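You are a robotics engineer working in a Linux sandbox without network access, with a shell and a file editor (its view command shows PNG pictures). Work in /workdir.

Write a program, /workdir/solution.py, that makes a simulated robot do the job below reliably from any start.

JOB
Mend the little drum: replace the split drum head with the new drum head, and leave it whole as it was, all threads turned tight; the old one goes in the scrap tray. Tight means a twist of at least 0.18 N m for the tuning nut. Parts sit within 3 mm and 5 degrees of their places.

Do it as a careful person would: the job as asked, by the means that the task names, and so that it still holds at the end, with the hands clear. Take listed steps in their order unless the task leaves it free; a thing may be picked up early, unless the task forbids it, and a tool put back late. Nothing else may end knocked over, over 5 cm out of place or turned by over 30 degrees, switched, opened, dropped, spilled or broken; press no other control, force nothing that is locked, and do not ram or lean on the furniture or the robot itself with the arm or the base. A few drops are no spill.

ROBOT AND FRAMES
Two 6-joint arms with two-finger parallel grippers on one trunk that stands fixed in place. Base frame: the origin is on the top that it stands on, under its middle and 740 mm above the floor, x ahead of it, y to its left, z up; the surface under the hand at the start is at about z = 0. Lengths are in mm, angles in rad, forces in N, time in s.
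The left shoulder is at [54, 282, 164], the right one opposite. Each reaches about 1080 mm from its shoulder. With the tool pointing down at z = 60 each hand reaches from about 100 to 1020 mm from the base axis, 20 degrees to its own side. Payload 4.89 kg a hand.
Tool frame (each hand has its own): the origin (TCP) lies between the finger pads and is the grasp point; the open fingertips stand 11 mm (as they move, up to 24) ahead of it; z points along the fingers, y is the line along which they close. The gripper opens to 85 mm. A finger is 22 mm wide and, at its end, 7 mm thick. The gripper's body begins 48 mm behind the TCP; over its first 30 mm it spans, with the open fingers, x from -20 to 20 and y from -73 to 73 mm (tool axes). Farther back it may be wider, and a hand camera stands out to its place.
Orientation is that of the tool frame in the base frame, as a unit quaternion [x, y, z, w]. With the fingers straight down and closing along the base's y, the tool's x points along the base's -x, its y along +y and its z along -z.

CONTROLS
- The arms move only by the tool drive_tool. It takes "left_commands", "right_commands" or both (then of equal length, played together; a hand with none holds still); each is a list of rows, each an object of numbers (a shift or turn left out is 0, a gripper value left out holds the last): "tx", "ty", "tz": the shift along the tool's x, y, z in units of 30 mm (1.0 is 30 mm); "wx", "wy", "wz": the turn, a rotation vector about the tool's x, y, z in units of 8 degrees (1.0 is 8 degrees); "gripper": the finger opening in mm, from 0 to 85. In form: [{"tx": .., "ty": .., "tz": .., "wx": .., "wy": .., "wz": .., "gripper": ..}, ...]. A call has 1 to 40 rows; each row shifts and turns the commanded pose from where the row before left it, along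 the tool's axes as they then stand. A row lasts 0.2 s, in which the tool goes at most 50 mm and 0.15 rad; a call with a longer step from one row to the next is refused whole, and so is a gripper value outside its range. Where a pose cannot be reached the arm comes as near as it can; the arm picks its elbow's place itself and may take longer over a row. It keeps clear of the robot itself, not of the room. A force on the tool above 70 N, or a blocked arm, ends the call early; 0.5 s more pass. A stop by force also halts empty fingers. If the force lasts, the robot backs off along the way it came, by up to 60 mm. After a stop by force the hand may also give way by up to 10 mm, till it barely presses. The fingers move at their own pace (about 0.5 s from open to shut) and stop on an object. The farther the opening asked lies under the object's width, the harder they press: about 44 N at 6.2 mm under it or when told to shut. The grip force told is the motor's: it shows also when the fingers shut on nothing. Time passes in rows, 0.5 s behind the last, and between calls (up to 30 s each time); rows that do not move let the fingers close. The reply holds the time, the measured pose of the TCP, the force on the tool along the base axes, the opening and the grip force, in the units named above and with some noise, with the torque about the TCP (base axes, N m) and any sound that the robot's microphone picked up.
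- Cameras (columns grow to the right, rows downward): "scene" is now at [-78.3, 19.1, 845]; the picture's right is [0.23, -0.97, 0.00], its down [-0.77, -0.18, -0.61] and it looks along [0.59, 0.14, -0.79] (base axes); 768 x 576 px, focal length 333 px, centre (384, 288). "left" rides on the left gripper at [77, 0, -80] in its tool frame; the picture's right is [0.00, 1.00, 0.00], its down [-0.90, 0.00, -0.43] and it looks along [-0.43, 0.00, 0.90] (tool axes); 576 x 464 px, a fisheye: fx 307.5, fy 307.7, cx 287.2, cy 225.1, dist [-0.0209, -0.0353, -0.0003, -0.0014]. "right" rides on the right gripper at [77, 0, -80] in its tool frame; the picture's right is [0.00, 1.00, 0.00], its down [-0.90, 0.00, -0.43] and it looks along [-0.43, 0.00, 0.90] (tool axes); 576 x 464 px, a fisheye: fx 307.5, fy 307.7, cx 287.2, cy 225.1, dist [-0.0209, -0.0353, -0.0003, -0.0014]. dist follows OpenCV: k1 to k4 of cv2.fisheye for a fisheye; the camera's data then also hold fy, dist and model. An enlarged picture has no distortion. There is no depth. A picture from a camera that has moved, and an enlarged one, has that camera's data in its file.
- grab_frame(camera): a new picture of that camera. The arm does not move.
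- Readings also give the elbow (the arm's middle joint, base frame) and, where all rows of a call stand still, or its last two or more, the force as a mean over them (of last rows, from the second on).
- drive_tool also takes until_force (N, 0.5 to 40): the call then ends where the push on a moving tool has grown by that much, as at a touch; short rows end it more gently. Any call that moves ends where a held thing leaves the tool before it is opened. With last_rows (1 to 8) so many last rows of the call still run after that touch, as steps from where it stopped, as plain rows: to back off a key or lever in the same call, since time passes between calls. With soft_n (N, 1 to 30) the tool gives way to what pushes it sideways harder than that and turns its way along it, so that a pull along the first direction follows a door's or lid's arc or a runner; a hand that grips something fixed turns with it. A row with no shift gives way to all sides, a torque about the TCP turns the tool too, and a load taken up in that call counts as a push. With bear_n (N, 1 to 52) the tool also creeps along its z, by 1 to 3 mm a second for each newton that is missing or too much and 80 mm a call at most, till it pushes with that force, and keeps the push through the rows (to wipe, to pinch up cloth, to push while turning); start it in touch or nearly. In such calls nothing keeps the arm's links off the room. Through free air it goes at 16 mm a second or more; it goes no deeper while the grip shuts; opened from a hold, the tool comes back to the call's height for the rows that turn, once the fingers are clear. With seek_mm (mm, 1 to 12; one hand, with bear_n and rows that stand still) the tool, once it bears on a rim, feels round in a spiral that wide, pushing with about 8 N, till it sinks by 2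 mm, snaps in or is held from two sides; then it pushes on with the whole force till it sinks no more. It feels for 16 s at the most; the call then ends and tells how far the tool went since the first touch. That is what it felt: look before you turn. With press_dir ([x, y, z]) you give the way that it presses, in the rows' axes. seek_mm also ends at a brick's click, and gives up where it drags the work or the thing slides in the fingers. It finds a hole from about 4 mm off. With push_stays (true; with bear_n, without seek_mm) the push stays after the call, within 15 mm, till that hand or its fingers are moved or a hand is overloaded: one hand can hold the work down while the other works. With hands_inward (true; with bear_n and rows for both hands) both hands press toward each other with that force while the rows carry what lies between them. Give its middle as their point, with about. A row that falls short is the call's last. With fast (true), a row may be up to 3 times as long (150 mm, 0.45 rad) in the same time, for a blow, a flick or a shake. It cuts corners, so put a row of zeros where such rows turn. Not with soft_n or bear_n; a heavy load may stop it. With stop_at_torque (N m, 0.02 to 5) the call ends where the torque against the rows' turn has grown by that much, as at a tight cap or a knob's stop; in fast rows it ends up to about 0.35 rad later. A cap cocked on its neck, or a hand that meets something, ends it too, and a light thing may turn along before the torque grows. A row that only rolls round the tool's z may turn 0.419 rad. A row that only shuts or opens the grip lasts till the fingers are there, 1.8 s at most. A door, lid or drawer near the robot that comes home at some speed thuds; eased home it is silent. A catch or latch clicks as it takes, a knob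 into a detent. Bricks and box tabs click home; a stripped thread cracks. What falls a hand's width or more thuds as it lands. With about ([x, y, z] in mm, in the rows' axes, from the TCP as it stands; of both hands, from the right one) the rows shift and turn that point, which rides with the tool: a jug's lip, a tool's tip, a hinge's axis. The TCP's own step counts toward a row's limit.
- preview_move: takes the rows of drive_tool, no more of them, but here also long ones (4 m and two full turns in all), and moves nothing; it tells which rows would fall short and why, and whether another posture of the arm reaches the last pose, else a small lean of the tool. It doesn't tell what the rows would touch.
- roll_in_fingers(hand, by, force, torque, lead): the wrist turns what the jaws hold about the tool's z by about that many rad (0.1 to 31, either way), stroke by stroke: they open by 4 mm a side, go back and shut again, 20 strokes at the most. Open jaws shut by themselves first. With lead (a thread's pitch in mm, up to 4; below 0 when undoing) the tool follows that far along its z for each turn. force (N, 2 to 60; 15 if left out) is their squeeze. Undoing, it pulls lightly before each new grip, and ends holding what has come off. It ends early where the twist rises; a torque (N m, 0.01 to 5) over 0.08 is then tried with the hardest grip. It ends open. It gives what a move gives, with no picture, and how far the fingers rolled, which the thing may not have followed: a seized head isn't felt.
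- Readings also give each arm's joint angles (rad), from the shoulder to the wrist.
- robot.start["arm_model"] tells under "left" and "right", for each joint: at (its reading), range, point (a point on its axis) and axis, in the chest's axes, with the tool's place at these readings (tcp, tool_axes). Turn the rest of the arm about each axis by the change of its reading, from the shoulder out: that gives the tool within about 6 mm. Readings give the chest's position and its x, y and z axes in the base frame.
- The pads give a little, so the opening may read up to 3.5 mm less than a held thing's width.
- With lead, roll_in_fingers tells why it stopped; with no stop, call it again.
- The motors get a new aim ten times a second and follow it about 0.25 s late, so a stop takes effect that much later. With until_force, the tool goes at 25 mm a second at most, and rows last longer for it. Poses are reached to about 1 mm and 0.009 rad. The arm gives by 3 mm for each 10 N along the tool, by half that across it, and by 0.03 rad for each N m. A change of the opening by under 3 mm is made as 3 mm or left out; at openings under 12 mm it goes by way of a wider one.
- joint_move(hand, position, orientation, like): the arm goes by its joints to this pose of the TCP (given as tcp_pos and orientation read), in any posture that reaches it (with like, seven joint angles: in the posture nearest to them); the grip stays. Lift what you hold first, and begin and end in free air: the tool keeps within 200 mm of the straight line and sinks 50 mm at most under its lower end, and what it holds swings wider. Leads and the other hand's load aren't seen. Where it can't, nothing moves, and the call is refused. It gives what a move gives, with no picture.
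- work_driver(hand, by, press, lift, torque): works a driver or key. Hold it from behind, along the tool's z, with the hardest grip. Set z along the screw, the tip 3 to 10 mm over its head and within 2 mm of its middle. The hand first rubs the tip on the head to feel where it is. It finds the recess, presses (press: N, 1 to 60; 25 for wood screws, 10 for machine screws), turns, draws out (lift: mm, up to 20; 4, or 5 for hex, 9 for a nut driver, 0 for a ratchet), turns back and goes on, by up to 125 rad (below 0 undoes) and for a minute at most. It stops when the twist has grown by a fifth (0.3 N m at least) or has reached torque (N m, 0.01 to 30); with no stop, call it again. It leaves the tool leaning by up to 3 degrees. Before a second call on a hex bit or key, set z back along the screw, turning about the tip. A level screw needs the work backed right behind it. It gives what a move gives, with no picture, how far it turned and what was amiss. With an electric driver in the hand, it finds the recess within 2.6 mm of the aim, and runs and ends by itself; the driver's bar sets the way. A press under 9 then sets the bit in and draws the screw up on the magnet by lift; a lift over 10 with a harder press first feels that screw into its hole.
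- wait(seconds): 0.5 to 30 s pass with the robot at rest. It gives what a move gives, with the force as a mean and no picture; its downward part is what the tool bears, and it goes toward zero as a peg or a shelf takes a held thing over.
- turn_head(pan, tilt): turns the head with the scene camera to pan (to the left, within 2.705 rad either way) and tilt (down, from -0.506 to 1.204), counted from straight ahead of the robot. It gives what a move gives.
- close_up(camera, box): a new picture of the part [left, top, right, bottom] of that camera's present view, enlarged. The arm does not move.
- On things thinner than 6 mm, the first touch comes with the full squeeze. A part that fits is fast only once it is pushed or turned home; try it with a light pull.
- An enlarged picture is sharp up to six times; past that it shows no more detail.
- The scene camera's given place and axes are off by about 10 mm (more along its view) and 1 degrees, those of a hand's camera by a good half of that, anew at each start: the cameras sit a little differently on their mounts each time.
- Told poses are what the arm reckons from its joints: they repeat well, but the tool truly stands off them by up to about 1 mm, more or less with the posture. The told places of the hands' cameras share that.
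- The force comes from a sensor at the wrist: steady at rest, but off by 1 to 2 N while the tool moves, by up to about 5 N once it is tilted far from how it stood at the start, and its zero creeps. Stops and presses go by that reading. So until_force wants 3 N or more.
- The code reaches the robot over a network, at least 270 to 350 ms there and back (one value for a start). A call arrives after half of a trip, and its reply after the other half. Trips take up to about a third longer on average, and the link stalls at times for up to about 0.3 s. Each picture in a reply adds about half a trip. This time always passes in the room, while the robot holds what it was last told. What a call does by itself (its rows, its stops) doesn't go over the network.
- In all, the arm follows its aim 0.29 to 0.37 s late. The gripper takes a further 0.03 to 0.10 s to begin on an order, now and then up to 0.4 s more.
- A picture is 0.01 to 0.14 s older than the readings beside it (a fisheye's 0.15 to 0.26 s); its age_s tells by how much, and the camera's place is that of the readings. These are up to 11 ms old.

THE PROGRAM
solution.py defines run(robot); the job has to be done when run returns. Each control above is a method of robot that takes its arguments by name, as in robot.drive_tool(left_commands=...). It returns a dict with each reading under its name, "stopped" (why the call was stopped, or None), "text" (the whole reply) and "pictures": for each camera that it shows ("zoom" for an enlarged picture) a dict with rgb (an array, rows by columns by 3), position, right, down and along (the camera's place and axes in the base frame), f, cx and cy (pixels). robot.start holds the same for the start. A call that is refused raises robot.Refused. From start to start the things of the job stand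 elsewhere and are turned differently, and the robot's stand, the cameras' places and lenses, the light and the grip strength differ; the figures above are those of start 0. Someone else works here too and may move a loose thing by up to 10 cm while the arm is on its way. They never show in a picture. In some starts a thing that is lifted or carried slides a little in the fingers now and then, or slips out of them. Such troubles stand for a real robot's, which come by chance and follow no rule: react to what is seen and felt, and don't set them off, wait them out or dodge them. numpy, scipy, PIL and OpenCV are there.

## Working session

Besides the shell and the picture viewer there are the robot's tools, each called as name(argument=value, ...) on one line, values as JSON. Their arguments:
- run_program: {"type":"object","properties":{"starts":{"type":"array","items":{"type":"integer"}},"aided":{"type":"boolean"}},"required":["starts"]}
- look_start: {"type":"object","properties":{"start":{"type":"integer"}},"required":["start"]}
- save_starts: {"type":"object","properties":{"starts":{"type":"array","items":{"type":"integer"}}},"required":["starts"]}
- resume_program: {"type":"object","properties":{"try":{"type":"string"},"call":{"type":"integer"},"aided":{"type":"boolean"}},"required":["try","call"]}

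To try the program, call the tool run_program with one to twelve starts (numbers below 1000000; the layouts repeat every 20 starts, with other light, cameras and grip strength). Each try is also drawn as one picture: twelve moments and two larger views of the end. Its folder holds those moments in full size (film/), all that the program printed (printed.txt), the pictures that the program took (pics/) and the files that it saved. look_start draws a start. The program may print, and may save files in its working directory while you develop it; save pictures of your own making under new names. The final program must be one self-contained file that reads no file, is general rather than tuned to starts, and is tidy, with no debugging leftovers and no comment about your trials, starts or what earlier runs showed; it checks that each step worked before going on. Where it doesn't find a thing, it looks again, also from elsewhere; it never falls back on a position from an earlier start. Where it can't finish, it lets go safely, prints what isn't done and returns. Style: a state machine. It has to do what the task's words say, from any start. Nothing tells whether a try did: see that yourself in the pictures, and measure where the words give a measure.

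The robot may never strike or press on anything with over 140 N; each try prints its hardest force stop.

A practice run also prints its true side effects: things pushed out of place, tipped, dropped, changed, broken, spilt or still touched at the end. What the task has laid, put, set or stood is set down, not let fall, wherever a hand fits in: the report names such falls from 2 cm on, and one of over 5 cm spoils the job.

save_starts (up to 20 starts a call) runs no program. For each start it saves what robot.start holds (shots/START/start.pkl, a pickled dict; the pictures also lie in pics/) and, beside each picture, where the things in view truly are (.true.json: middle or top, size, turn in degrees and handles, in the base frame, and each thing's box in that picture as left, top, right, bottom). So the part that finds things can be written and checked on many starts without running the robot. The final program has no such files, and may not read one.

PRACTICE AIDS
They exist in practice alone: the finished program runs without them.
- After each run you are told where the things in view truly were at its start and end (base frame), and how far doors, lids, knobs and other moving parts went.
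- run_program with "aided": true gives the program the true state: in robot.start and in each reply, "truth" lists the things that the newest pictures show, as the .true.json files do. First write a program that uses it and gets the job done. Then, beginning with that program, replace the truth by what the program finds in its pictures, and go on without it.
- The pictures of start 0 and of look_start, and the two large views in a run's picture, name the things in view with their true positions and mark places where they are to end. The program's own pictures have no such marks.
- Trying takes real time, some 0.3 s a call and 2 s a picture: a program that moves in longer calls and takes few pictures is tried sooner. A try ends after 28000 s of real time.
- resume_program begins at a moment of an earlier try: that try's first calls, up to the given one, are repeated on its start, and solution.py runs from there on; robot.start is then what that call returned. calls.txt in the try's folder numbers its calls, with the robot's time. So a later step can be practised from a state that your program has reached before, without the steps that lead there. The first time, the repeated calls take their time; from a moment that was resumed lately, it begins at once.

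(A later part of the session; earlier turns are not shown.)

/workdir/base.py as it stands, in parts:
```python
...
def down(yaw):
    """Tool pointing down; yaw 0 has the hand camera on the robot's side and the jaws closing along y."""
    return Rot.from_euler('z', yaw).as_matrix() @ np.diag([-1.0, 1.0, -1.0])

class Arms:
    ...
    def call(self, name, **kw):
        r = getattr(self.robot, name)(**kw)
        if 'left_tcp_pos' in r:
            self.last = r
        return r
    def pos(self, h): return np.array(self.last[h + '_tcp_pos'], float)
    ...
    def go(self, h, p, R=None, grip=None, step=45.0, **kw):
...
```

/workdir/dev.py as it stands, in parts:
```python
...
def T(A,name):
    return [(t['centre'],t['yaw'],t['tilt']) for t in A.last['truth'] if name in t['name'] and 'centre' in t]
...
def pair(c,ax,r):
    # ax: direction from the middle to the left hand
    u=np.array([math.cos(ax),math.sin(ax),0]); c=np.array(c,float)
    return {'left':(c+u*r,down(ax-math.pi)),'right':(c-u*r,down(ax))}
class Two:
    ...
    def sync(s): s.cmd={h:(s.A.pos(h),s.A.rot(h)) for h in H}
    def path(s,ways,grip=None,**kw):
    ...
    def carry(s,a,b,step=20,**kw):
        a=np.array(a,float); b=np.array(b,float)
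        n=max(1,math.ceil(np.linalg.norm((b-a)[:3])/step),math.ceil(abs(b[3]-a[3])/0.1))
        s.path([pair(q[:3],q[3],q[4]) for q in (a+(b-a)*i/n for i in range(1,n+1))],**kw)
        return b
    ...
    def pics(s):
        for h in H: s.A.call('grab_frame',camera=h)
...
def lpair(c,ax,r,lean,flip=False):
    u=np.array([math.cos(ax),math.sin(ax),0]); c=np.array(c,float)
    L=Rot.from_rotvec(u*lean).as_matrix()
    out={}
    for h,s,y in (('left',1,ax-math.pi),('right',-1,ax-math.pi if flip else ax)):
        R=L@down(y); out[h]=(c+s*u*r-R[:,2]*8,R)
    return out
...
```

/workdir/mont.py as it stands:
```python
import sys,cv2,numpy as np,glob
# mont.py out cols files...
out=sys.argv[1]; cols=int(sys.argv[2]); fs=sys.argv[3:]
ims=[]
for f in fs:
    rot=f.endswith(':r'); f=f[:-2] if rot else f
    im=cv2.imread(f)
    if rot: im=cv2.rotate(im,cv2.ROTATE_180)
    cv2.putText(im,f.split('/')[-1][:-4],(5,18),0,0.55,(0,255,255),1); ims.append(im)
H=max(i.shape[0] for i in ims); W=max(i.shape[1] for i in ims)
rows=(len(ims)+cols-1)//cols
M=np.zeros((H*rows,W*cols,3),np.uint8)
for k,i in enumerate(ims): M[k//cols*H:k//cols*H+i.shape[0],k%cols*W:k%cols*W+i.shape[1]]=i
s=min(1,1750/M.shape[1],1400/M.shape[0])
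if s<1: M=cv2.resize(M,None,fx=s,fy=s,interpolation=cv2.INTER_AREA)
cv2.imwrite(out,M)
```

View /workdir/v/a.png

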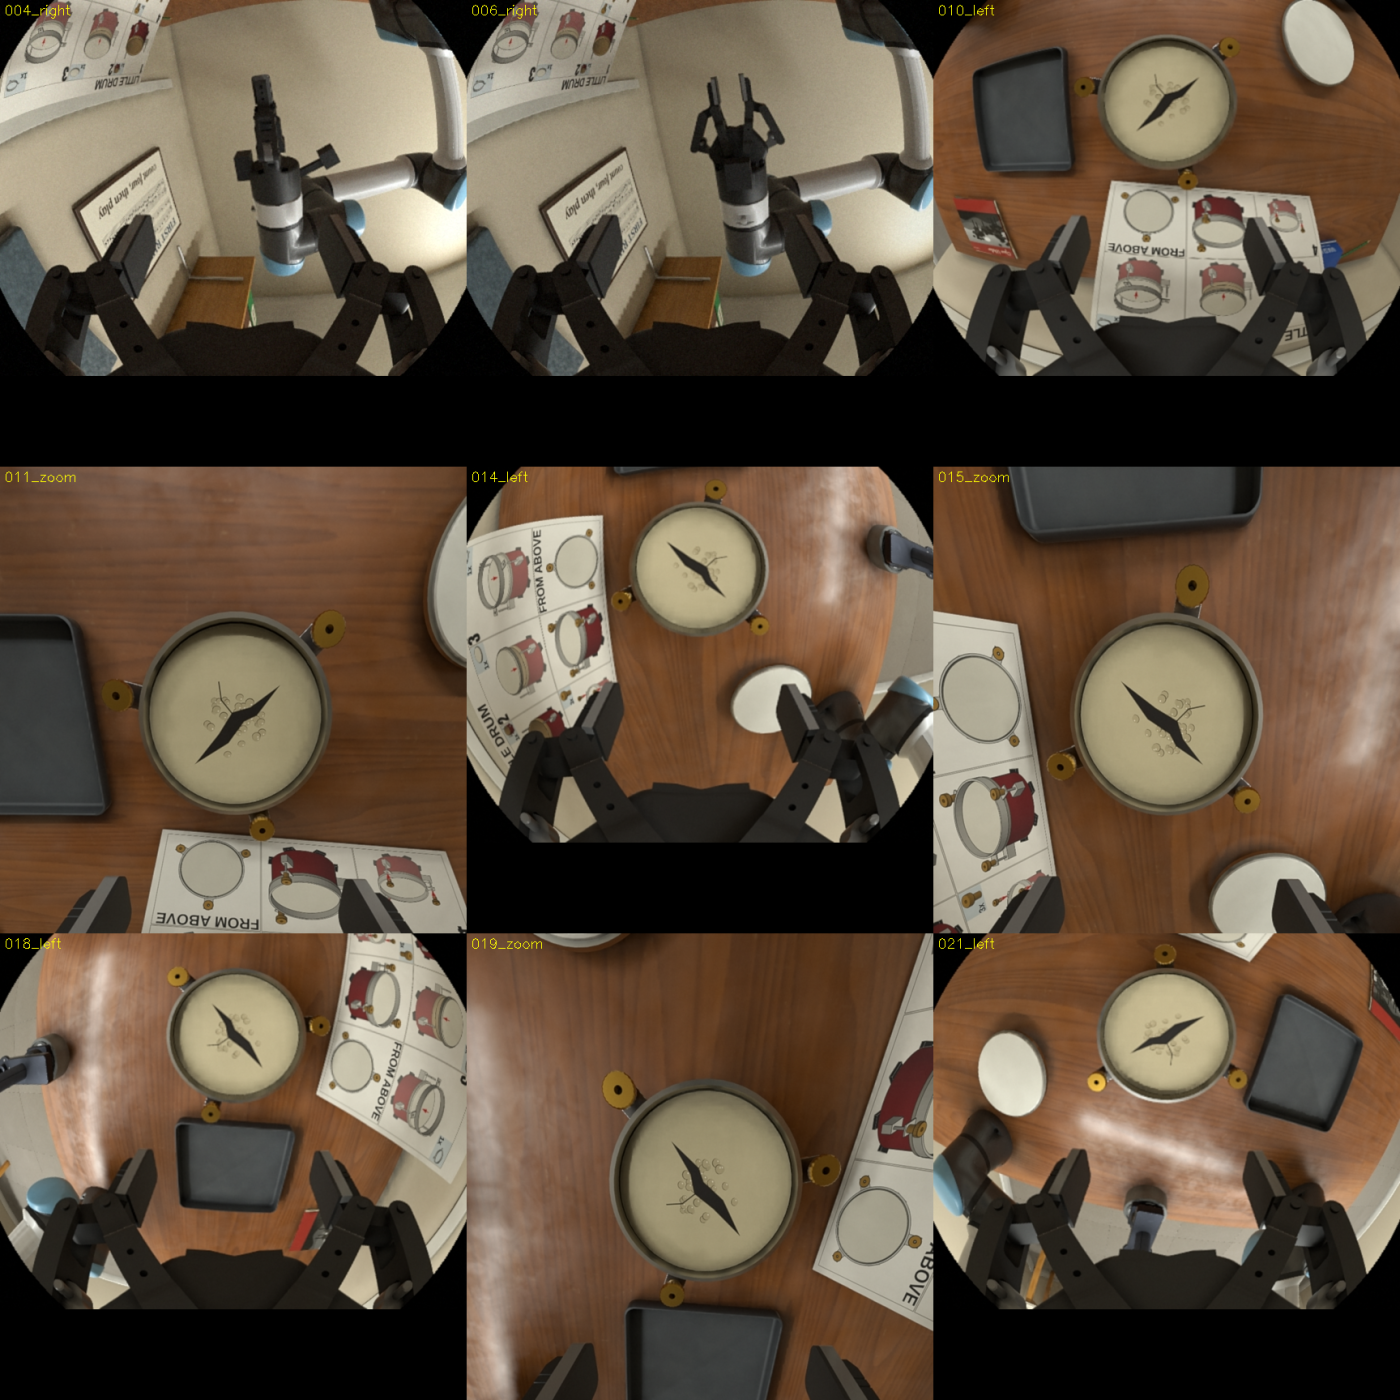

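```bash
cd /workdir; cat runs/009_start0/pics/011_zoom.json; echo; cat runs/009_start0/pics/010_left.json; echo; ls runs/009_start0/pics/*.png | xargs -n1 basename | tr '\n' ' '
cat > p_cam.py <<'EOF'
import math

import cv2
import numpy as np
from scipy import ndimage
from scipy.optimize import least_squares
from scipy.spatial.transform import Rotation

UP = np.array([0.0, 0.0, 1.0])


def turn(vector):
    return Rotation.from_rotvec(vector).as_matrix()


def heading(angle):
    return np.array([math.cos(angle), math.sin(angle), 0.0])


def wrap(angle, period=2 * math.pi):
    return (angle + period / 2) % period - period / 2


def at(xy, z):
    return np.array([xy[0], xy[1], z], float)


class View:
    """A picture with its camera. `mount` is the camera's misplacement (shift, turn) in the axes of `carrier`."""

    def __init__(self, picture, carrier=np.eye(3), mount=np.zeros(6)):
        self.rgb = np.asarray(picture['rgb'], np.float32)
        self.told_place = np.array(picture['position'], float)
        self.told_axes = np.array([picture[k] for k in ('right', 'down', 'along')], float).T
        self.focal = np.array([picture['f'], picture.get('fy', picture['f'])])
        self.centre = np.array([picture['cx'], picture['cy']])
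        self.dist = np.array(picture['dist']) if picture.get('model') == 'fisheye' else None
        self.carrier = carrier
        self.set_mount(mount)

    def set_mount(self, mount):
        self.place = self.told_place + self.carrier @ mount[:3]
        self.axes = turn(self.carrier @ mount[3:]) @ self.told_axes

    def project(self, points):
        q = (np.asarray(points, float) - self.place) @ self.axes
        if self.dist is None:
            return q[..., :2] / np.maximum(q[..., 2:], 1e-6) * self.focal + self.centre
        side = np.maximum(np.hypot(q[..., 0], q[..., 1]), 1e-9)
        angle = np.minimum(np.arctan2(side, q[..., 2]), 1.4)
        bent = angle * (1 + sum(k * angle ** (2 * i + 2) for i, k in enumerate(self.dist)))
        return q[..., :2] * (bent / side)[..., None] * self.focal + self.centre

    def on_plane(self, pixel, z):
        q = (np.asarray(pixel, float) - self.centre) / self.focal
        if self.dist is None:
            ray = np.append(q, 1.0)
        else:
            bent = angle = max(np.linalg.norm(q), 1e-9)
            for _ in range(12):
                angle = bent / (1 + sum(k * angle ** (2 * i + 2) for i, k in enumerate(self.dist)))
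            ray = np.append(q / bent * math.sin(angle), math.cos(angle))
        ray = self.axes @ ray
        return self.place + ray * (z - self.place[2]) / ray[2]

    def sample(self, points):
        """Colours at these points of the room, and whether each is in the picture."""
        px = (self.project(points) - 0.5).astype(np.float32)
        flat = px.reshape(-1, px.shape[-2], 2)
        colours = cv2.remap(self.rgb, flat[..., 0], flat[..., 1], cv2.INTER_LINEAR, borderMode=cv2.BORDER_REPLICATE)
        height, width = self.rgb.shape[:2]
        inside = (px[..., 0] > 1) & (px[..., 0] < width - 2) & (px[..., 1] > 1) & (px[..., 1] < height - 2)
        return colours.reshape(px.shape[:-1] + (3,)), inside

    def plan(self, middle, z, reach, step):
        """The level plane at height z as seen from straight above: its points, their colours, which are seen."""
        ticks = np.arange(-reach, reach + step / 2, step)
        x, y = np.meshgrid(middle[0] + ticks, middle[1] + ticks, indexing='ij')
        points = np.stack([x, y, np.full_like(x, z)], -1)
        return (points,) + self.sample(points)
EOF
cat > lab.py <<'EOF'
import json,glob,pickle,os
from p_cam import *
NOM=np.array([[0,1,0],[-0.9023,0,-0.4312],[-0.4312,0,0.9023]]).T
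def load(f,carrier=None,mount=np.zeros(6)):
    d=json.load(open(f[:-4]+'.json')); d['rgb']=cv2.imread(f)[...,::-1]
    if carrier is None:
        carrier=np.array([d[k] for k in ('right','down','along')]).T@NOM.T if d.get('model')=='fisheye' else np.eye(3)
    return View(d,carrier,mount)
def show(f,ims,cols=3,scale=1):
    ims=[np.clip(i,0,255).astype(np.uint8) for i in ims]
    ims=[np.dstack([i]*3) if i.ndim==2 else i[...,::-1] for i in ims]
    Hh=max(i.shape[0] for i in ims); W=max(i.shape[1] for i in ims)
    M=np.zeros((Hh*((len(ims)+cols-1)//cols),W*cols,3),np.uint8)
    for k,i in enumerate(ims): M[k//cols*Hh:k//cols*Hh+i.shape[0],k%cols*W:k%cols*W+i.shape[1]]=i
    if scale!=1: M=cv2.resize(M,None,fx=scale,fy=scale,interpolation=cv2.INTER_AREA if scale<1 else cv2.INTER_CUBIC)
    cv2.imwrite(f,M)
EOF
cat > t1.py <<'EOF'
from lab import *
fs=sorted(glob.glob('runs/009_start0/pics/*_zoom.png')); ls=sorted(glob.glob('runs/009_start0/pics/*_left.png'))[1:]
ims=[]
for l,z in zip(ls,fs):
    a=load(l); b=load(z,a.carrier)
    for v in (a,b):
        for n in ([486,81],[310,125],[359,-50]):
            ims.append(v.plan(n,127,24,0.25)[1])
show('v/a.png',ims,6)
EOF
python3 t1.py
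```

```text
{"position": [344.4, 52.5, 409.3], "right": [0.0049, 1.0, -0.0], "down": [0.9013, -0.0044, 0.4331], "along": [0.4331, -0.0022, -0.9013], "f": 395.7, "cx": 288.3, "cy": 449.7, "age_s": 0.234}
{"position": [344.4, 52.4, 409.3], "right": [0.0046, 1.0, 0.0002], "down": [0.9013, -0.0041, 0.4331], "along": [0.4331, -0.0019, -0.9013], "f": 307.5, "cx": 287.2, "cy": 225.1, "fy": 307.7, "dist": [-0.0209, -0.0353, -0.0003, -0.0014], "model": "fisheye", "age_s": 0.239}
000_left.png 000_right.png 000_scene.png 004_right.png 006_right.png 010_left.png 011_zoom.png 014_left.png 015_zoom.png 018_left.png 019_zoom.png 021_left.png 022_zoom.png 025_left.png 026_zoom.png 028_left.png 029_zoom.png 
```

View /workdir/v/a.png

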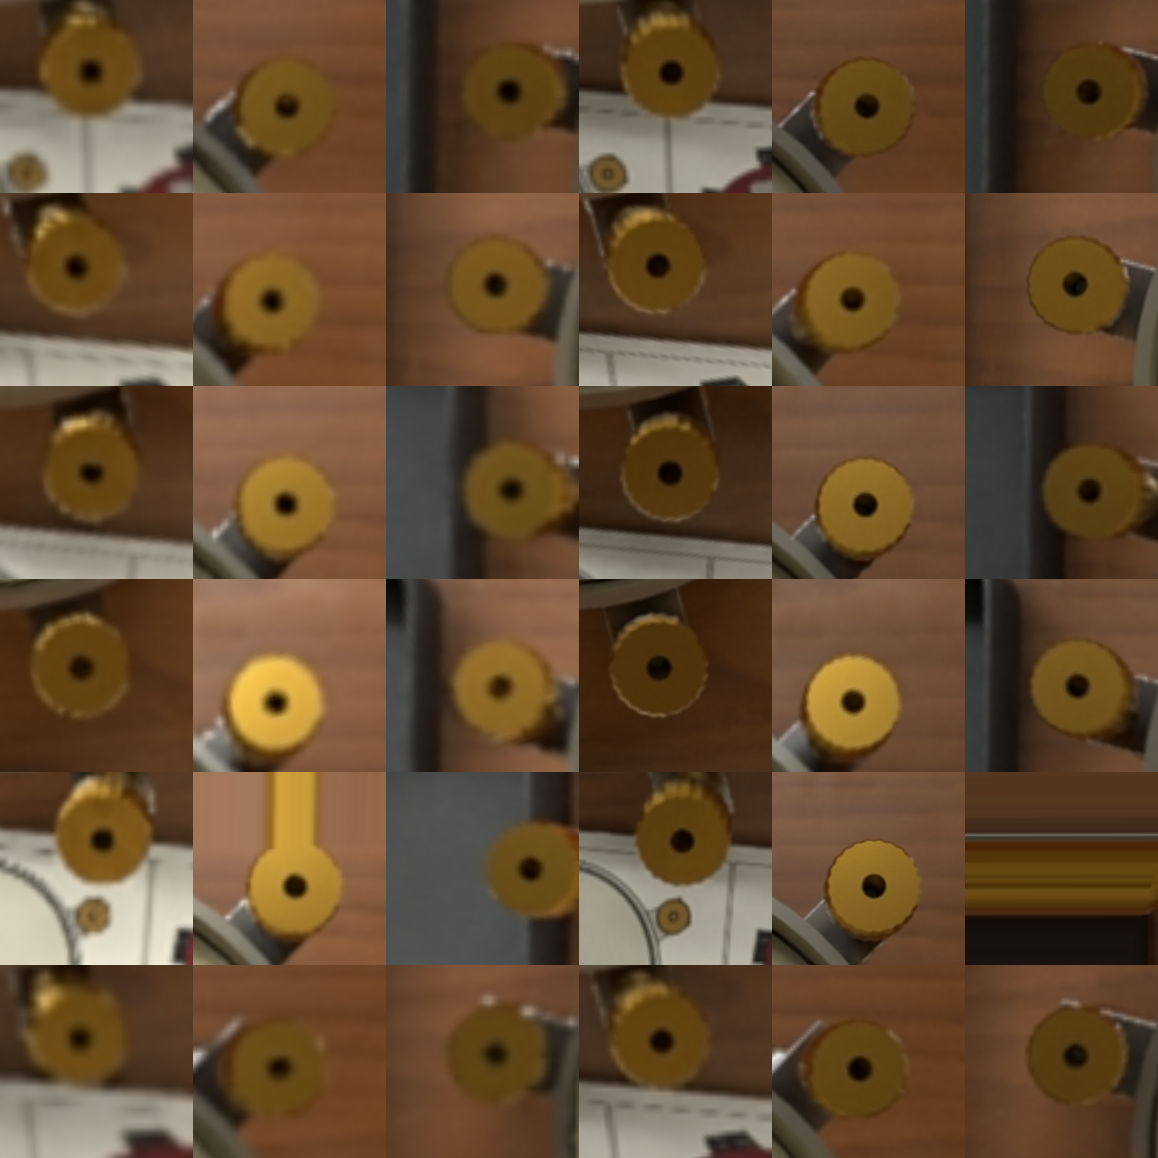

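```bash
cd /workdir; cat > p_see.py <<'EOF'


# ---------------------------------------------------------------- finding things in pictures

def logs(colours):
    return np.log(np.maximum(colours, 0) + 6.0)


def yellowness(colours):
    c = logs(colours)
    return 2 * c[..., 1] - c[..., 0] - c[..., 2]


def ring_mean(image, inner, outer, step):
    n = int(math.ceil(outer / step))
    radius = np.hypot(*np.mgrid[-n:n + 1, -n:n + 1]) * step
    kernel = ((radius >= inner) & (radius <= outer)).astype(np.float32)
    return cv2.filter2D(image.astype(np.float32), -1, kernel / kernel.sum(), borderType=cv2.BORDER_REPLICATE)


def peaks(score, least, apart, most):
    """Indices of the highest local maxima."""
    tops = np.argwhere((score >= ndimage.maximum_filter(score, apart)) & (score > least))
    return [tuple(i) for i in sorted(tops.tolist(), key=lambda i: -score[tuple(i)])[:most]]


def hole_middle(view, guess, radius):
    """Middle of a small dark round hole in a level face, from its edge."""
    middle = np.array(guess, float)
    spokes = np.array([heading(a) for a in np.linspace(0, 2 * math.pi, 32, endpoint=False)])
    radii = np.linspace(radius - 2.0, radius + 2.0, 41)
    for _ in range(3):
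        colours, _ = view.sample(middle + spokes[:, None] * radii[:, None])
        rise = ndimage.gaussian_filter1d(colours[..., :2].sum(-1), 3, axis=1, order=1, mode='nearest')
        edge = radii[rise.argmax(1)]
        fit = least_squares(lambda q: spokes[:, :2] @ q[:2] + q[2] - edge, [0, 0, radius], loss='cauchy', f_scale=0.2)
        middle[:2] += fit.x[:2]
    return middle, fit.x[2]


def find_nuts(view, around, z, reach):
    """Upright nuts (a brass disc with a dark hole) whose tops are at about height z, the clearest first."""
    step = 0.7
    points, colours, seen = view.plan(around, z, reach, step)
    brass, light = yellowness(colours), logs(colours)[..., :2].mean(-1)
    disc = np.minimum(ring_mean(brass, 4.5, 8, step), ring_mean(brass, 8, 11, step) + 0.1)
    brassy = disc - ring_mean(brass, 17, 22, step)
    holed = ring_mean(light, 4.5, 8, step) - ring_mean(light, 0, 2.4, step)
    score = np.clip(brassy, 0, 0.8) * np.clip(holed, 0, 1.5) * (ring_mean(seen, 0, 8, step) > 0.99)
    score[(brassy < 0.25) | (holed < 0.25) | (disc < 0.3)] = 0
    found = []
    for index in peaks(score, 0.1, 25, 8):
        middle, radius = hole_middle(view, points[index], NUT_HOLE)
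        if abs(radius - NUT_HOLE) < 0.9:
            found.append(middle)
    return found


def stud_places(drum, z):
    """drum is (x, y, direction of the first stud)."""
    return np.array([at(drum, z) + STUD_CIRCLE * heading(drum[2] + k * 2 * math.pi / 3) for k in range(3)])
EOF
cat > p_const.py <<'EOF'

NUT_HOLE = 3.1
STUD_CIRCLE = 105.0
EOF
cat > mk.sh <<'EOF'
cat p_cam.py p_const.py p_see.py > vis.py
EOF
sh mk.sh; sed -i 's/from p_cam import/from vis import/' lab.py
cat > t2.py <<'EOF'
from lab import *
fs=sorted(glob.glob('runs/009_start0/pics/*_zoom.png')); ls=sorted(glob.glob('runs/009_start0/pics/*_left.png'))[1:]
for use in (0,1):
    obs=[]
    true=np.array([[486,81],[310,125],[359,-50]])
    for l,z in zip(ls,fs):
        a=load(l); b=load(z,a.carrier); v=(a,b)[use]
        N=find_nuts(v,[385,52],127,150)
        print(np.round(N,2)[:,:2].tolist())
        for n in N:
            d=np.linalg.norm(true-n[:2],axis=1)
            if d.min()<20: obs.append((v,d.argmin(),v.project(n)))
    def res(q,free=False):
        P=stud_places(q[6:9],127)
        if free: P=at(q[6:8],127)+(P-at(q[6:8],127))*(1+q[9])
        r=[]
        for v,k,px in obs:
            v.set_mount(q[:6]); r+=list((v.on_plane(px,127)-P[k])[:2])
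        return np.r_[r,q[:3]/5*0.2,q[3:6]/0.01*0.2]
    for free in (False,True):
        f=least_squares(res,np.r_[np.zeros(6),385,52,0.28,0],args=(free,),x_scale=[1,1,1,.003,.003,.003,1,1,.01,.01])
        print(np.round(f.x,4),np.degrees(f.x[8]),'rms',np.std(f.fun[:-6]))
    print(np.round(f.fun[:-6],2))
EOF
python3 t2.py
```

```text
[[357.68, -43.39], [479.73, 79.61], [312.27, 124.31]]
[[357.84, -46.63], [312.9, 120.53], [480.4, 75.98]]
[[315.48, 124.04], [483.67, 79.83], [360.8, -42.59]]
[[316.96, 121.65], [361.92, -45.52], [484.11, 77.16]]
[[314.49, 126.46], [478.99, 82.46], [359.11, -37.99]]
[[312.09, 122.28], [480.21, 76.87], [356.97, -46.63]]
[ 2.211400e+00 -2.134900e+00 -1.369000e+01 -6.000000e-04 -7.400000e-03
 -9.700000e-03  3.853498e+02  5.193560e+01  2.728000e-01  0.000000e+00] 15.630831571590543 rms 0.1941236038335143
[ 2.239500e+00 -2.054900e+00 -1.386200e+01 -4.000000e-04 -7.400000e-03
 -9.700000e-03  3.853495e+02  5.193360e+01  2.728000e-01  7.000000e-04] 15.630902656033902 rms 0.19309530861183088
[-0.05 -0.12  0.    0.22 -0.32  0.07  0.02  0.09 -0.04 -0.03  0.24 -0.1
 -0.08 -0.54  0.5  -0.03 -0.01 -0.1   0.13  0.15  0.05  0.09 -0.22  0.18
 -0.17  0.07  0.07 -0.09  0.03  0.24  0.37 -0.08 -0.21 -0.09 -0.31  0.07]
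[[480.11, 79.96], [312.38, 124.66], [357.89, -43.15]]
[[480.08, 76.62], [357.72, -46.58], [312.4, 121.04]]
[[483.73, 79.63], [315.59, 124.24], [361.11, -43.01]]
[[316.63, 121.2], [361.65, -45.95], [484.17, 76.91]]
[[314.38, 126.39], [479.17, 82.69]]
[[311.87, 122.89], [481.03, 77.56], [357.62, -46.36]]
[ 2.039600e+00 -1.786500e+00 -1.317870e+01  1.500000e-03 -6.300000e-03
 -1.070000e-02  3.852905e+02  5.194830e+01  2.750000e-01  0.000000e+00] 15.755141297987702 rms 0.09417263377874031
[ 2.035500e+00 -1.814800e+00 -1.311380e+01  1.400000e-03 -6.300000e-03
 -1.070000e-02  3.852904e+02  5.194800e+01  2.750000e-01 -2.000000e-04] 15.756020133371637 rms 0.09449608824943789
[-0.02  0.14 -0.19  0.14 -0.08  0.02  0.06  0.09  0.06  0.02 -0.05  0.03
  0.15 -0.18 -0.03 -0.13  0.03 -0.09  0.21 -0.07 -0.03  0.21 -0.04  0.04
 -0.02 -0.06 -0.03  0.01 -0.01 -0.05  0.06 -0.11 -0.06 -0.02]
```

```bash
cd /workdir; cat > t3.py <<'EOF'
from lab import *
np.set_printoptions(suppress=True,precision=4)
fs=sorted(glob.glob('runs/009_start0/pics/*_zoom.png')); ls=sorted(glob.glob('runs/009_start0/pics/*_left.png'))[1:]
obs=[]
true=np.array([[486,81],[310,125],[359,-50]])
for l,z in zip(ls,fs):
    a=load(l); v=load(z,a.carrier); v.f0=v.focal.copy()
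    for n in find_nuts(v,[385,52],127,150):
        d=np.linalg.norm(true-n[:2],axis=1)
        if d.min()<20: obs.append((v,d.argmin(),v.project(n)))
def res(q,fr):
    P=stud_places(q[6:9],127); r=[]
    for v,k,px in obs:
        v.set_mount(q[:6]); v.focal=v.f0*(1+q[9]*fr); r+=list((v.on_plane(px,127)-P[k])[:2])
    return np.r_[r,q[:3]/8*0.1,q[3:6]/0.01*0.1,q[9]]
for fr in (1,0):
    f=least_squares(res,np.r_[np.zeros(6),385,52,0.28,0],args=(fr,),x_scale=[1,1,1,.003,.003,.003,1,1,.01,.01])
    print(f.x,np.std(f.fun[:-7]))
m=f.x[:6]; print(stud_places(f.x[6:9],127))
v=load('runs/003_start0/pics/017_left.png',None,m); print(find_nuts(v,[486,81],127,30))
v=load('runs/005_start0/pics/066_left.png',None,m); print(find_nuts(v,[520,330],28,80))
v=load('runs/007_start0/pics/143_left.png',None,m); print(find_nuts(v,[500,330],28,80))
np.save('m0left.npy',m)
ims=[]
v=load(fs[0],load(ls[0]).carrier,m); ims.append(v.plan([385.3,52],116,125,0.4)[1])
v=load('runs/007_start0/pics/173_left.png',None,m); ims.append(v.plan([170,-10],20,125,0.4)[1])
v=load('runs/002_start0/pics/017_left.png',None,m); ims.append(v.plan([251,324],44,125,0.4)[1])
v=load('runs/007_start0/pics/205_left.png',None,m); ims.append(v.plan([385.3,52],100,125,0.4)[1])
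show('v/a.png',ims,2)
EOF
python3 t3.py
```

```text
[  2.1148  -1.7395 -12.9628   0.0017  -0.0068  -0.0111 385.2906  51.9494
   0.2754  -0.0008] 0.09287228380134244
[  2.252   -1.7593 -13.145    0.0017  -0.0069  -0.0116 385.2895  51.9484
   0.2759   0.    ] 0.0930107120772662
[[486.3172  80.5563 127.    ]
 [310.0005 125.1369 127.    ]
 [359.551  -49.8481 127.    ]]
[array([486.0789,  80.2376, 127.    ])]
[array([518.7399, 359.7803,  28.    ]), array([519.8197, 299.2329,  28.    ])]
[array([460.0367, 360.571 ,  28.    ]), array([520.9349, 300.6568,  28.    ]), array([520.5535, 359.077 ,  28.    ])]
```

View /workdir/v/a.png

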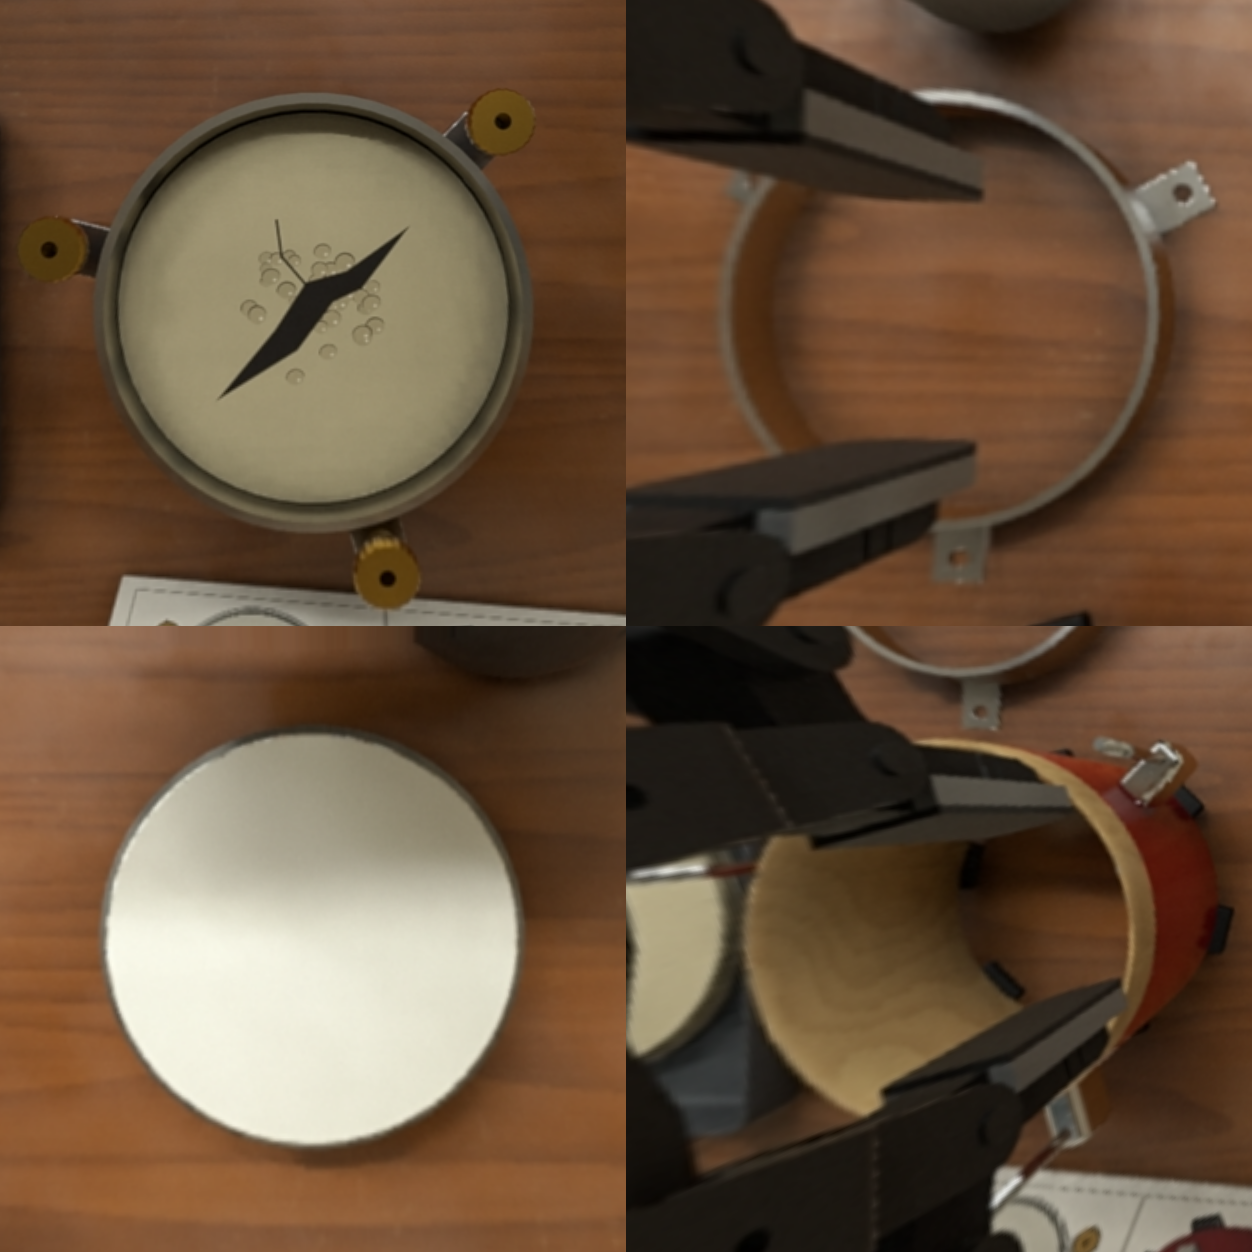

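```bash
cd /workdir; tail -1 runs/007_start0/calls.txt; echo; cat >> dev.py <<'EOF'
def look(A,h,c,z,yaw=0,hh=283):
    A.go(h,[c[0]+37*math.cos(yaw),c[1]+37*math.sin(yaw),z+hh-80],down(yaw),grip=85)
    A.call('close_up',camera=h,box=[152,5,422,275]); print('look',h,c,A.last[h+'_orientation'])
def lcarry(W,a,b,step=20,**kw):
    a=np.array(a,float); b=np.array(b,float)
    n=max(1,math.ceil(np.linalg.norm((b-a)[:3])/step),math.ceil(abs(b[3]-a[3])/0.1))
    W.path([lpair(q[:3],q[3],q[4],q[5]) for q in (a+(b-a)*i/n for i in range(1,n+1))],**kw)
    return b
EOF
cat > e9.py <<'EOF'
def run(robot):
    A = Arms(robot); W=Two(A)
    ax=math.radians(105.8); C=[385.3,52]
    W.free({'left':(np.array([400,200,300.]),down(0)),'right':(np.array([400,-260,300.]),down(0))})
    look(A,'left',C,100); look(A,'left',C,100,-1.5); look(A,'left',[170,-10],20); look(A,'left',[251,324],44)
    look(A,'right',[400,-230],30)
    W.sync(); l=math.radians(25); a=math.radians(90)
    W.free(lpair([330,260,200],a,104,l),grip=20)
    q=lcarry(W,[330,260,200,a,104,l],[330,324,160,a,104,l],30)
    q=lcarry(W,q,[251,324,75,a,104,l],30); W.pics()
    q=lcarry(W,q,[251,324,34,a,104,l],10); W.show('down'); W.pics()
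    for r in (98,96,95,94):
        q=lcarry(W,q,[251,324,34,a,r,l]); W.show(f'r{r}')
    q=lcarry(W,q,[251,324,64,a,94,l],8); W.show('lift'); W.pics(); print(T(A,'new'),T(A,'block'))
    q=lcarry(W,q,[330,324,160,a,94,l]); W.show('up')
    q=lcarry(W,q,[*C,160,ax,94,l]); W.show('over'); W.pics(); print(T(A,'new'),T(A,'shell'))
    q=lcarry(W,q,[*C,110,ax,94,l]); W.show('low')
    q=lcarry(W,q,[*C,88,ax,94,l],2,until_force=3); W.show('touch'); print(A.pos('left'),A.pos('right'),lpair([*C,92],ax,94,l)['left'][0])
    z=(A.pos('left')[2]+A.pos('right')[2])/2-8*math.cos(l)
    W.free(lpair([*C,z],ax,104,l)); q=np.array([*C,z,ax,104,l])
    q=lcarry(W,q,[*C,200,ax,104,l],40); print(T(A,'new'),T(A,'shell'))
    W.free({'left':(np.array([400,200,300.]),down(0)),'right':(np.array([400,-260,300.]),down(0))})
    look(A,'left',C,102); print(T(A,'new'),T(A,'shell'))
    W.sync(); a=ax-0.3
    W.free(pair([170,-10,200],a,104),grip=40)
    q=W.carry([170,-10,200,a,104],[170,-10,28,a,104],30); W.pics()
    for r in (97,95,93):
        q=W.carry(q,[170,-10,28,a,r]); W.show(f'r{r}')
    q=W.carry(q,[170,-10,170,a,93]); W.show('lift')
    q=W.carry(q,[*C,170,ax,93]); W.show('over')
    q=W.carry(q,[*C,152,ax,93]); W.show('over')
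    for h in H: A.call('close_up',camera=h,box=[100,150,476,400])
    A.call('close_up',camera='left',box=[120,200,240,320]); A.call('close_up',camera='right',box=[336,200,456,320]); print(T(A,'hoop'),T(A,'shell'))
    q=W.carry(q,[*C,120,ax,93],2,until_force=3); W.show('touch'); print(A.pos('left'),A.pos('right'))
    z=(A.pos('left')[2]+A.pos('right')[2])/2
    W.free(pair([*C,z],ax,104)); q=W.carry([*C,z,ax,104],[*C,220,ax,104],40)
    W.free({'left':(np.array([400,200,300.]),down(0)),'right':(np.array([400,-260,300.]),down(0))})
    look(A,'left',C,102); print(T(A,'drum'))
    for n in ([486.3,80.6],[310,125.1],[359.5,-49.8]):
        A.go('left',[n[0]+50,n[1],190],down(0)); A.call('close_up',camera='left',box=[237,90,337,190])
EOF
cat base.py dev.py e9.py > solution.py
```

```text
171 387.3 s close_up
```

resume_program(try="007_start0", call=171, aided=true)

```text
start 0: the program ran to its end; ended at 485 s after 63 calls; force stops 0; side effects: none; picture: runs/010_start0/film.png
truly, at the start (base frame, mm): drum shell middle [397.0, 55.0, 58.0], turned -74.0 degrees; new drum head middle [251.0, 324.0, 37.0], turned 164.0 degrees; drum hoop middle [398.0, 56.0, 106.0], turned -74.0 degrees; tuning nut middle [486.0, 81.0, 113.0], turned -74.0 degrees; tuning nut middle [310.0, 125.0, 113.0], turned -74.0 degrees; tuning nut middle [359.0, -50.0, 113.0], turned -74.0 degrees; split drum head middle [385.0, 52.0, 95.0], turned -74.0 degrees; scrap top [400.0, -230.0, 4.0], turned -90.0 degrees; drum leaflet middle [657.0, 150.0, 133.0], turned -95.0 degrees; stock box middle [760.0, 450.0, 28.0], turned -89.0 degrees; scrap tray middle [400.0, -230.0, 15.0], turned -90.0 degrees; single sleeve middle [688.0, -452.0, 10.0], turned -89.0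 degrees; single sleeve middle [693.0, -447.0, 6.0], turned -89.0 degrees; single sleeve middle [693.0, -454.0, 2.0], turned -93.0 degrees
truly, at the end (base frame, mm): drum shell middle [397.0, 55.0, 58.0], turned -74.0 degrees; new drum head middle [385.0, 52.0, 95.0], turned 180.0 degrees; drum hoop middle [398.0, 55.0, 106.0], turned -74.0 degrees; tuning nut middle [521.0, 300.0, 14.0], turned 131.0 degrees; tuning nut middle [520.0, 359.0, 14.0], turned 132.0 degrees; tuning nut middle [460.0, 360.0, 14.0], turned 122.0 degrees; split drum head middle [400.0, -230.0, 11.0], turned -45.0 degrees; scrap top [400.0, -230.0, 4.0], turned -90.0 degrees; scrap tray middle [400.0, -230.0, 15.0], turned -90.0 degrees; drum leaflet middle [657.0, 150.0, 133.0], turned -95.0 degrees; round block middle [251.0, 324.0, 21.0], turned 164.0 degrees
.7] F=[0.3, -10.2, 0.4] M=[-0.22, 0.0, 0.09] w=20.0
over 431.2 e=[-0.9  2.4 -0.2] F=[-2.7, 8.9, 0.7] M=[0.28, -0.08, -0.07] w=20.4 | e=[ 1.5 -2.2  0.2] F=[3.1, -9.8, 0.2] M=[-0.19, 0.04, 0.1] w=20.4
[([385.0, 52.0, 162.0], 179.0, 1)] [([397.0, 55.0, 58.0], -74.0, 0)]
low 433.7 e=[-1.5  2.4 -0.4] F=[-2.2, 9.0, 1.1] M=[0.29, -0.04, -0.05] w=20.4 | e=[ 1.8 -2.1  0.7] F=[3.7, -9.9, 1.2] M=[-0.15, 0.02, 0.09] w=20.4
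STOP stopped in row 11 (left hand): the force on the tool changed by as much as was asked; the commanded pose now lies on the row's line, as far along as the tool got
touch 436.8 e=[0. 0. 0.] F=[-1.3, 4.3, 2.0] M=[0.2, -0.12, -0.03] w=20.4 | e=[0. 0. 0.] F=[2.7, -4.8, 0.9] M=[-0.14, 0.07, 0.08] w=20.0
[360.8 146.2  99.4] [415.6 -39.4 101.2] [362.95886394 143.36905623  99.2504623 ]
[([384.0, 52.0, 95.0], 180.0, 0)] [([397.0, 55.0, 58.0], -74.0, 0)]
look left [385.3, 52] [-0.003, 1.0, 0.0, -0.002]
[([384.0, 52.0, 95.0], 180.0, 0)] [([397.0, 55.0, 58.0], -74.0, 0)]
r97 453.5 e=[ 0.5  1.2 -0.6] F=[-0.1, -0.2, 0.8] M=[0.02, 0.0, 0.03] w=40.4 | e=[-0.5  1.4  1. ] F=[0.2, -0.4, 0.4] M=[0.07, 0.02, 0.02] w=40.0
r95 454.7 e=[ 0.9  2.4 -0.7] F=[-0.8, 4.0, 1.4] M=[0.08, -0.04, -0.06] w=40.4 | e=[-0.5 -0.1  0.9] F=[-0.4, -5.9, 0.9] M=[0.05, 0.02, 0.04] w=40.4
r93 455.8 e=[ 0.5  4.2 -0.7] F=[0.5, 10.9, 2.9] M=[0.13, -0.03, -0.08] w=40.4 | e=[-0.4 -2.3  1. ] F=[-0.3, -11.6, 2.8] M=[-0.02, 0.01, 0.08] w=40.4
lift 458.4 e=[ 0.1  3.9 -1.4] F=[0.2, 11.1, -1.7] M=[0.2, -0.05, -0.03] w=40.4 | e=[-0.4 -2.1 -0.4] F=[-0.8, -11.3, -1.0] M=[-0.15, -0.01, 0.11] w=40.0
over 461.8 e=[-0.5  3.  -1. ] F=[-3.4, 8.3, -1.4] M=[0.28, -0.08, -0.06] w=40.4 | e=[ 1.4 -3.  -1.3] F=[2.2, -9.9, -0.1] M=[-0.02, -0.08, 0.09] w=40.0
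over 463.0 e=[ 0.   3.  -0.8] F=[-2.1, 9.7, -1.0] M=[0.13, 0.07, 0.0] w=40.4 | e=[ 1.4 -3.2 -0.8] F=[2.4, -9.6, 0.1] M=[-0.1, 0.0, 0.15] w=40.0
[([398.0, 56.0, 133.0], -74.0, 1)] [([397.0, 55.0, 58.0], -74.0, 0)]
STOP stopped in row 16 (right hand): the force on the tool changed by as much as was asked; the commanded pose now lies on the row's line, as far along as the tool got
touch 469.0 e=[0. 0. 0.] F=[-0.4, 2.2, 0.8] M=[0.06, 0.0, 0.03] w=40.4 | e=[0. 0. 0.] F=[0.4, -2.0, 0.1] M=[-0.07, -0.02, 0.07] w=40.0
[359.8 144.2 123.3] [411.9 -41.1 124.7]
look left [385.3, 52] [-0.001, 1.0, 0.0, 0.0]
[([397.0, 55.0, 58.0], -74.0, 0), ([385.0, 52.0, 95.0], 180.0, 0), ([398.0, 55.0, 106.0], -74.0, 0), ([400.0, -230.0, 11.0], -45.0, 0), ([657.0, 150.0, 133.0], -95.0, 0)]
```

```bash
cd /workdir; head -c 3300 runs/010_start0/printed.txt; ls runs/010_start0/pics/*.png | xargs -n1 basename | tr '\n' ' '
```

```text
look left [385.3, 52] [0.0, 1.0, 0.0, -0.002]
look left [385.3, 52] [0.683, 0.731, 0.004, 0.0]
look left [170, -10] [-0.004, 1.0, -0.001, -0.001]
look left [251, 324] [0.003, 1.0, -0.003, -0.002]
look right [400, -230] [-0.001, 1.0, 0.0, 0.002]
down 416.8 e=[-0.1  0.5  0. ] F=[-0.3, -1.4, 1.9] M=[0.15, -0.15, -0.08] w=20.4 | e=[1.1 1.3 1.7] F=[1.2, 0.8, 1.0] M=[-0.13, 0.05, 0.04] w=20.0
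r98 418.9 e=[0.1 0.4 0.4] F=[-0.2, -1.3, 1.3] M=[0.13, -0.08, -0.1] w=20.4 | e=[0.8 1.4 1.6] F=[1.6, 0.3, 0.4] M=[-0.06, 0.11, -0.02] w=20.0
r96 420.0 e=[0.2 1.4 0.2] F=[-0.4, 3.3, 1.1] M=[0.11, -0.14, -0.04] w=20.4 | e=[1.3 0.  1.7] F=[1.3, -3.3, 1.3] M=[-0.11, 0.1, 0.02] w=20.4
r95 421.2 e=[0.5 2.3 0.5] F=[-0.6, 5.6, 1.8] M=[0.18, -0.18, -0.09] w=20.4 | e=[ 1.  -1.1  1.6] F=[1.5, -7.0, 1.6] M=[-0.12, 0.1, 0.02] w=20.0
r94 422.4 e=[0.8 3.5 0.5] F=[-0.6, 10.4, 1.8] M=[0.21, -0.16, -0.11] w=20.4 | e=[ 1.4 -1.7  1.6] F=[0.8, -10.2, 2.6] M=[-0.17, 0.09, 0.04] w=20.0
lift 424.1 e=[0.5 2.8 0.7] F=[0.3, 9.5, 0.9] M=[0.29, -0.04, -0.13] w=20.4 | e=[ 1.4 -2.1  0.7] F=[0.8, -10.3, 0.4] M=[-0.23, 0.03, 0.07] w=20.0
[([251.0, 324.0, 67.0], 163.0, 1)] []
up 427.4 e=[0.5 2.8 0.1] F=[-0.1, 9.4, 0.7] M=[0.29, -0.14, -0.11] w=20.4 | e=[ 2.  -2.2  0.7] F=[0.3, -10.2, 0.4] M=[-0.22, 0.0, 0.09] w=20.0
over 431.2 e=[-0.9  2.4 -0.2] F=[-2.7, 8.9, 0.7] M=[0.28, -0.08, -0.07] w=20.4 | e=[ 1.5 -2.2  0.2] F=[3.1, -9.8, 0.2] M=[-0.19, 0.04, 0.1] w=20.4
[([385.0, 52.0, 162.0], 179.0, 1)] [([397.0, 55.0, 58.0], -74.0, 0)]
low 433.7 e=[-1.5  2.4 -0.4] F=[-2.2, 9.0, 1.1] M=[0.29, -0.04, -0.05] w=20.4 | e=[ 1.8 -2.1  0.7] F=[3.7, -9.9, 1.2] M=[-0.15, 0.02, 0.09] w=20.4
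STOP stopped in row 11 (left hand): the force on the tool changed by as much as was asked; the commanded pose now lies on the row's line, as far along as the tool got
touch 436.8 e=[0. 0. 0.] F=[-1.3, 4.3, 2.0] M=[0.2, -0.12, -0.03] w=20.4 | e=[0. 0. 0.] F=[2.7, -4.8, 0.9] M=[-0.14, 0.07, 0.08] w=20.0
[360.8 146.2  99.4] [415.6 -39.4 101.2] [362.95886394 143.36905623  99.2504623 ]
[([384.0, 52.0, 95.0], 180.0, 0)] [([397.0, 55.0, 58.0], -74.0, 0)]
look left [385.3, 52] [-0.003, 1.0, 0.0, -0.002]
[([384.0, 52.0, 95.0], 180.0, 0)] [([397.0, 55.0, 58.0], -74.0, 0)]
r97 453.5 e=[ 0.5  1.2 -0.6] F=[-0.1, -0.2, 0.8] M=[0.02, 0.0, 0.03] w=40.4 | e=[-0.5  1.4  1. ] F=[0.2, -0.4, 0.4] M=[0.07, 0.02, 0.02] w=40.0
r95 454.7 e=[ 0.9  2.4 -0.7] F=[-0.8, 4.0, 1.4] M=[0.08, -0.04, -0.06] w=40.4 | e=[-0.5 -0.1  0.9] F=[-0.4, -5.9, 0.9] M=[0.05, 0.02, 0.04] w=40.4
r93 455.8 e=[ 0.5  4.2 -0.7] F=[0.5, 10.9, 2.9] M=[0.13, -0.03, -0.08] w=40.4 | e=[-0.4 -2.3  1. ] F=[-0.3, -11.6, 2.8] M=[-0.02, 0.01, 0.08] w=40.4
lift 458.4 e=[ 0.1  3.9 -1.4] F=[0.2, 11.1, -1.7] M=[0.2, -0.05, -0.03] w=40.4 | e=[-0.4 -2.1 -0.4] F=[-0.8, -11.3, -1.0] M=[-0.15, -0.01, 0.11] w=40.0
over 461.8 e=[-0.5  3.  -1. ] F=[-3.4, 8.3, -1.4] M=[0.28, -0.08, -0.06] w=40.4 | e=[ 1.4 -3.  -1.3] F=[2.2, -9.9, -0.1] M=[-0.02, -0.08, 0.09] w=40.0
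over 463.0 e=[ 0.   3.  -0.8] F=[-2.1, 9.7, -1.0] M=[0.13, 0.07, 0.0] w=40.4 | e=[ 1.4 -3.2 -0.8] F=[2.4, -9.6, 0.1] M=[-0.1, 0.0, 0.15] w=40.0
[([398.0, 56.0, 133.0], -74.0, 1)] [([397.0, 55.0, 58.0], -74.0, 0)]
STOP stopped in row 16 (right hand): the force on the tool changed by as much as was asked; the commanded pose now lies on the208_zoom.png 212_zoom.png 214_zoom.png 216_zoom.png 218_zoom.png 220_zoom.png 225_left.png 226_right.png 228_left.png 229_right.png 235_left.png 236_right.png 239_left.png 240_right.png 248_zoom.png 251_left.png 252_right.png 260_zoom.png 261_zoom.png 262_zoom.png 263_zoom.png 269_zoom.png 271_zoom.png 273_zoom.png 276_zoom.png 
```

```bash
cd /workdir; P=runs/010_start0/pics; python3 mont.py v/a.png 4 $P/{212,214,216,218,248,260,262,263,269,271,273,276}_zoom.png; tail -1 runs/010_start0/calls.txt
```

```text
234 485.2 s close_up
```

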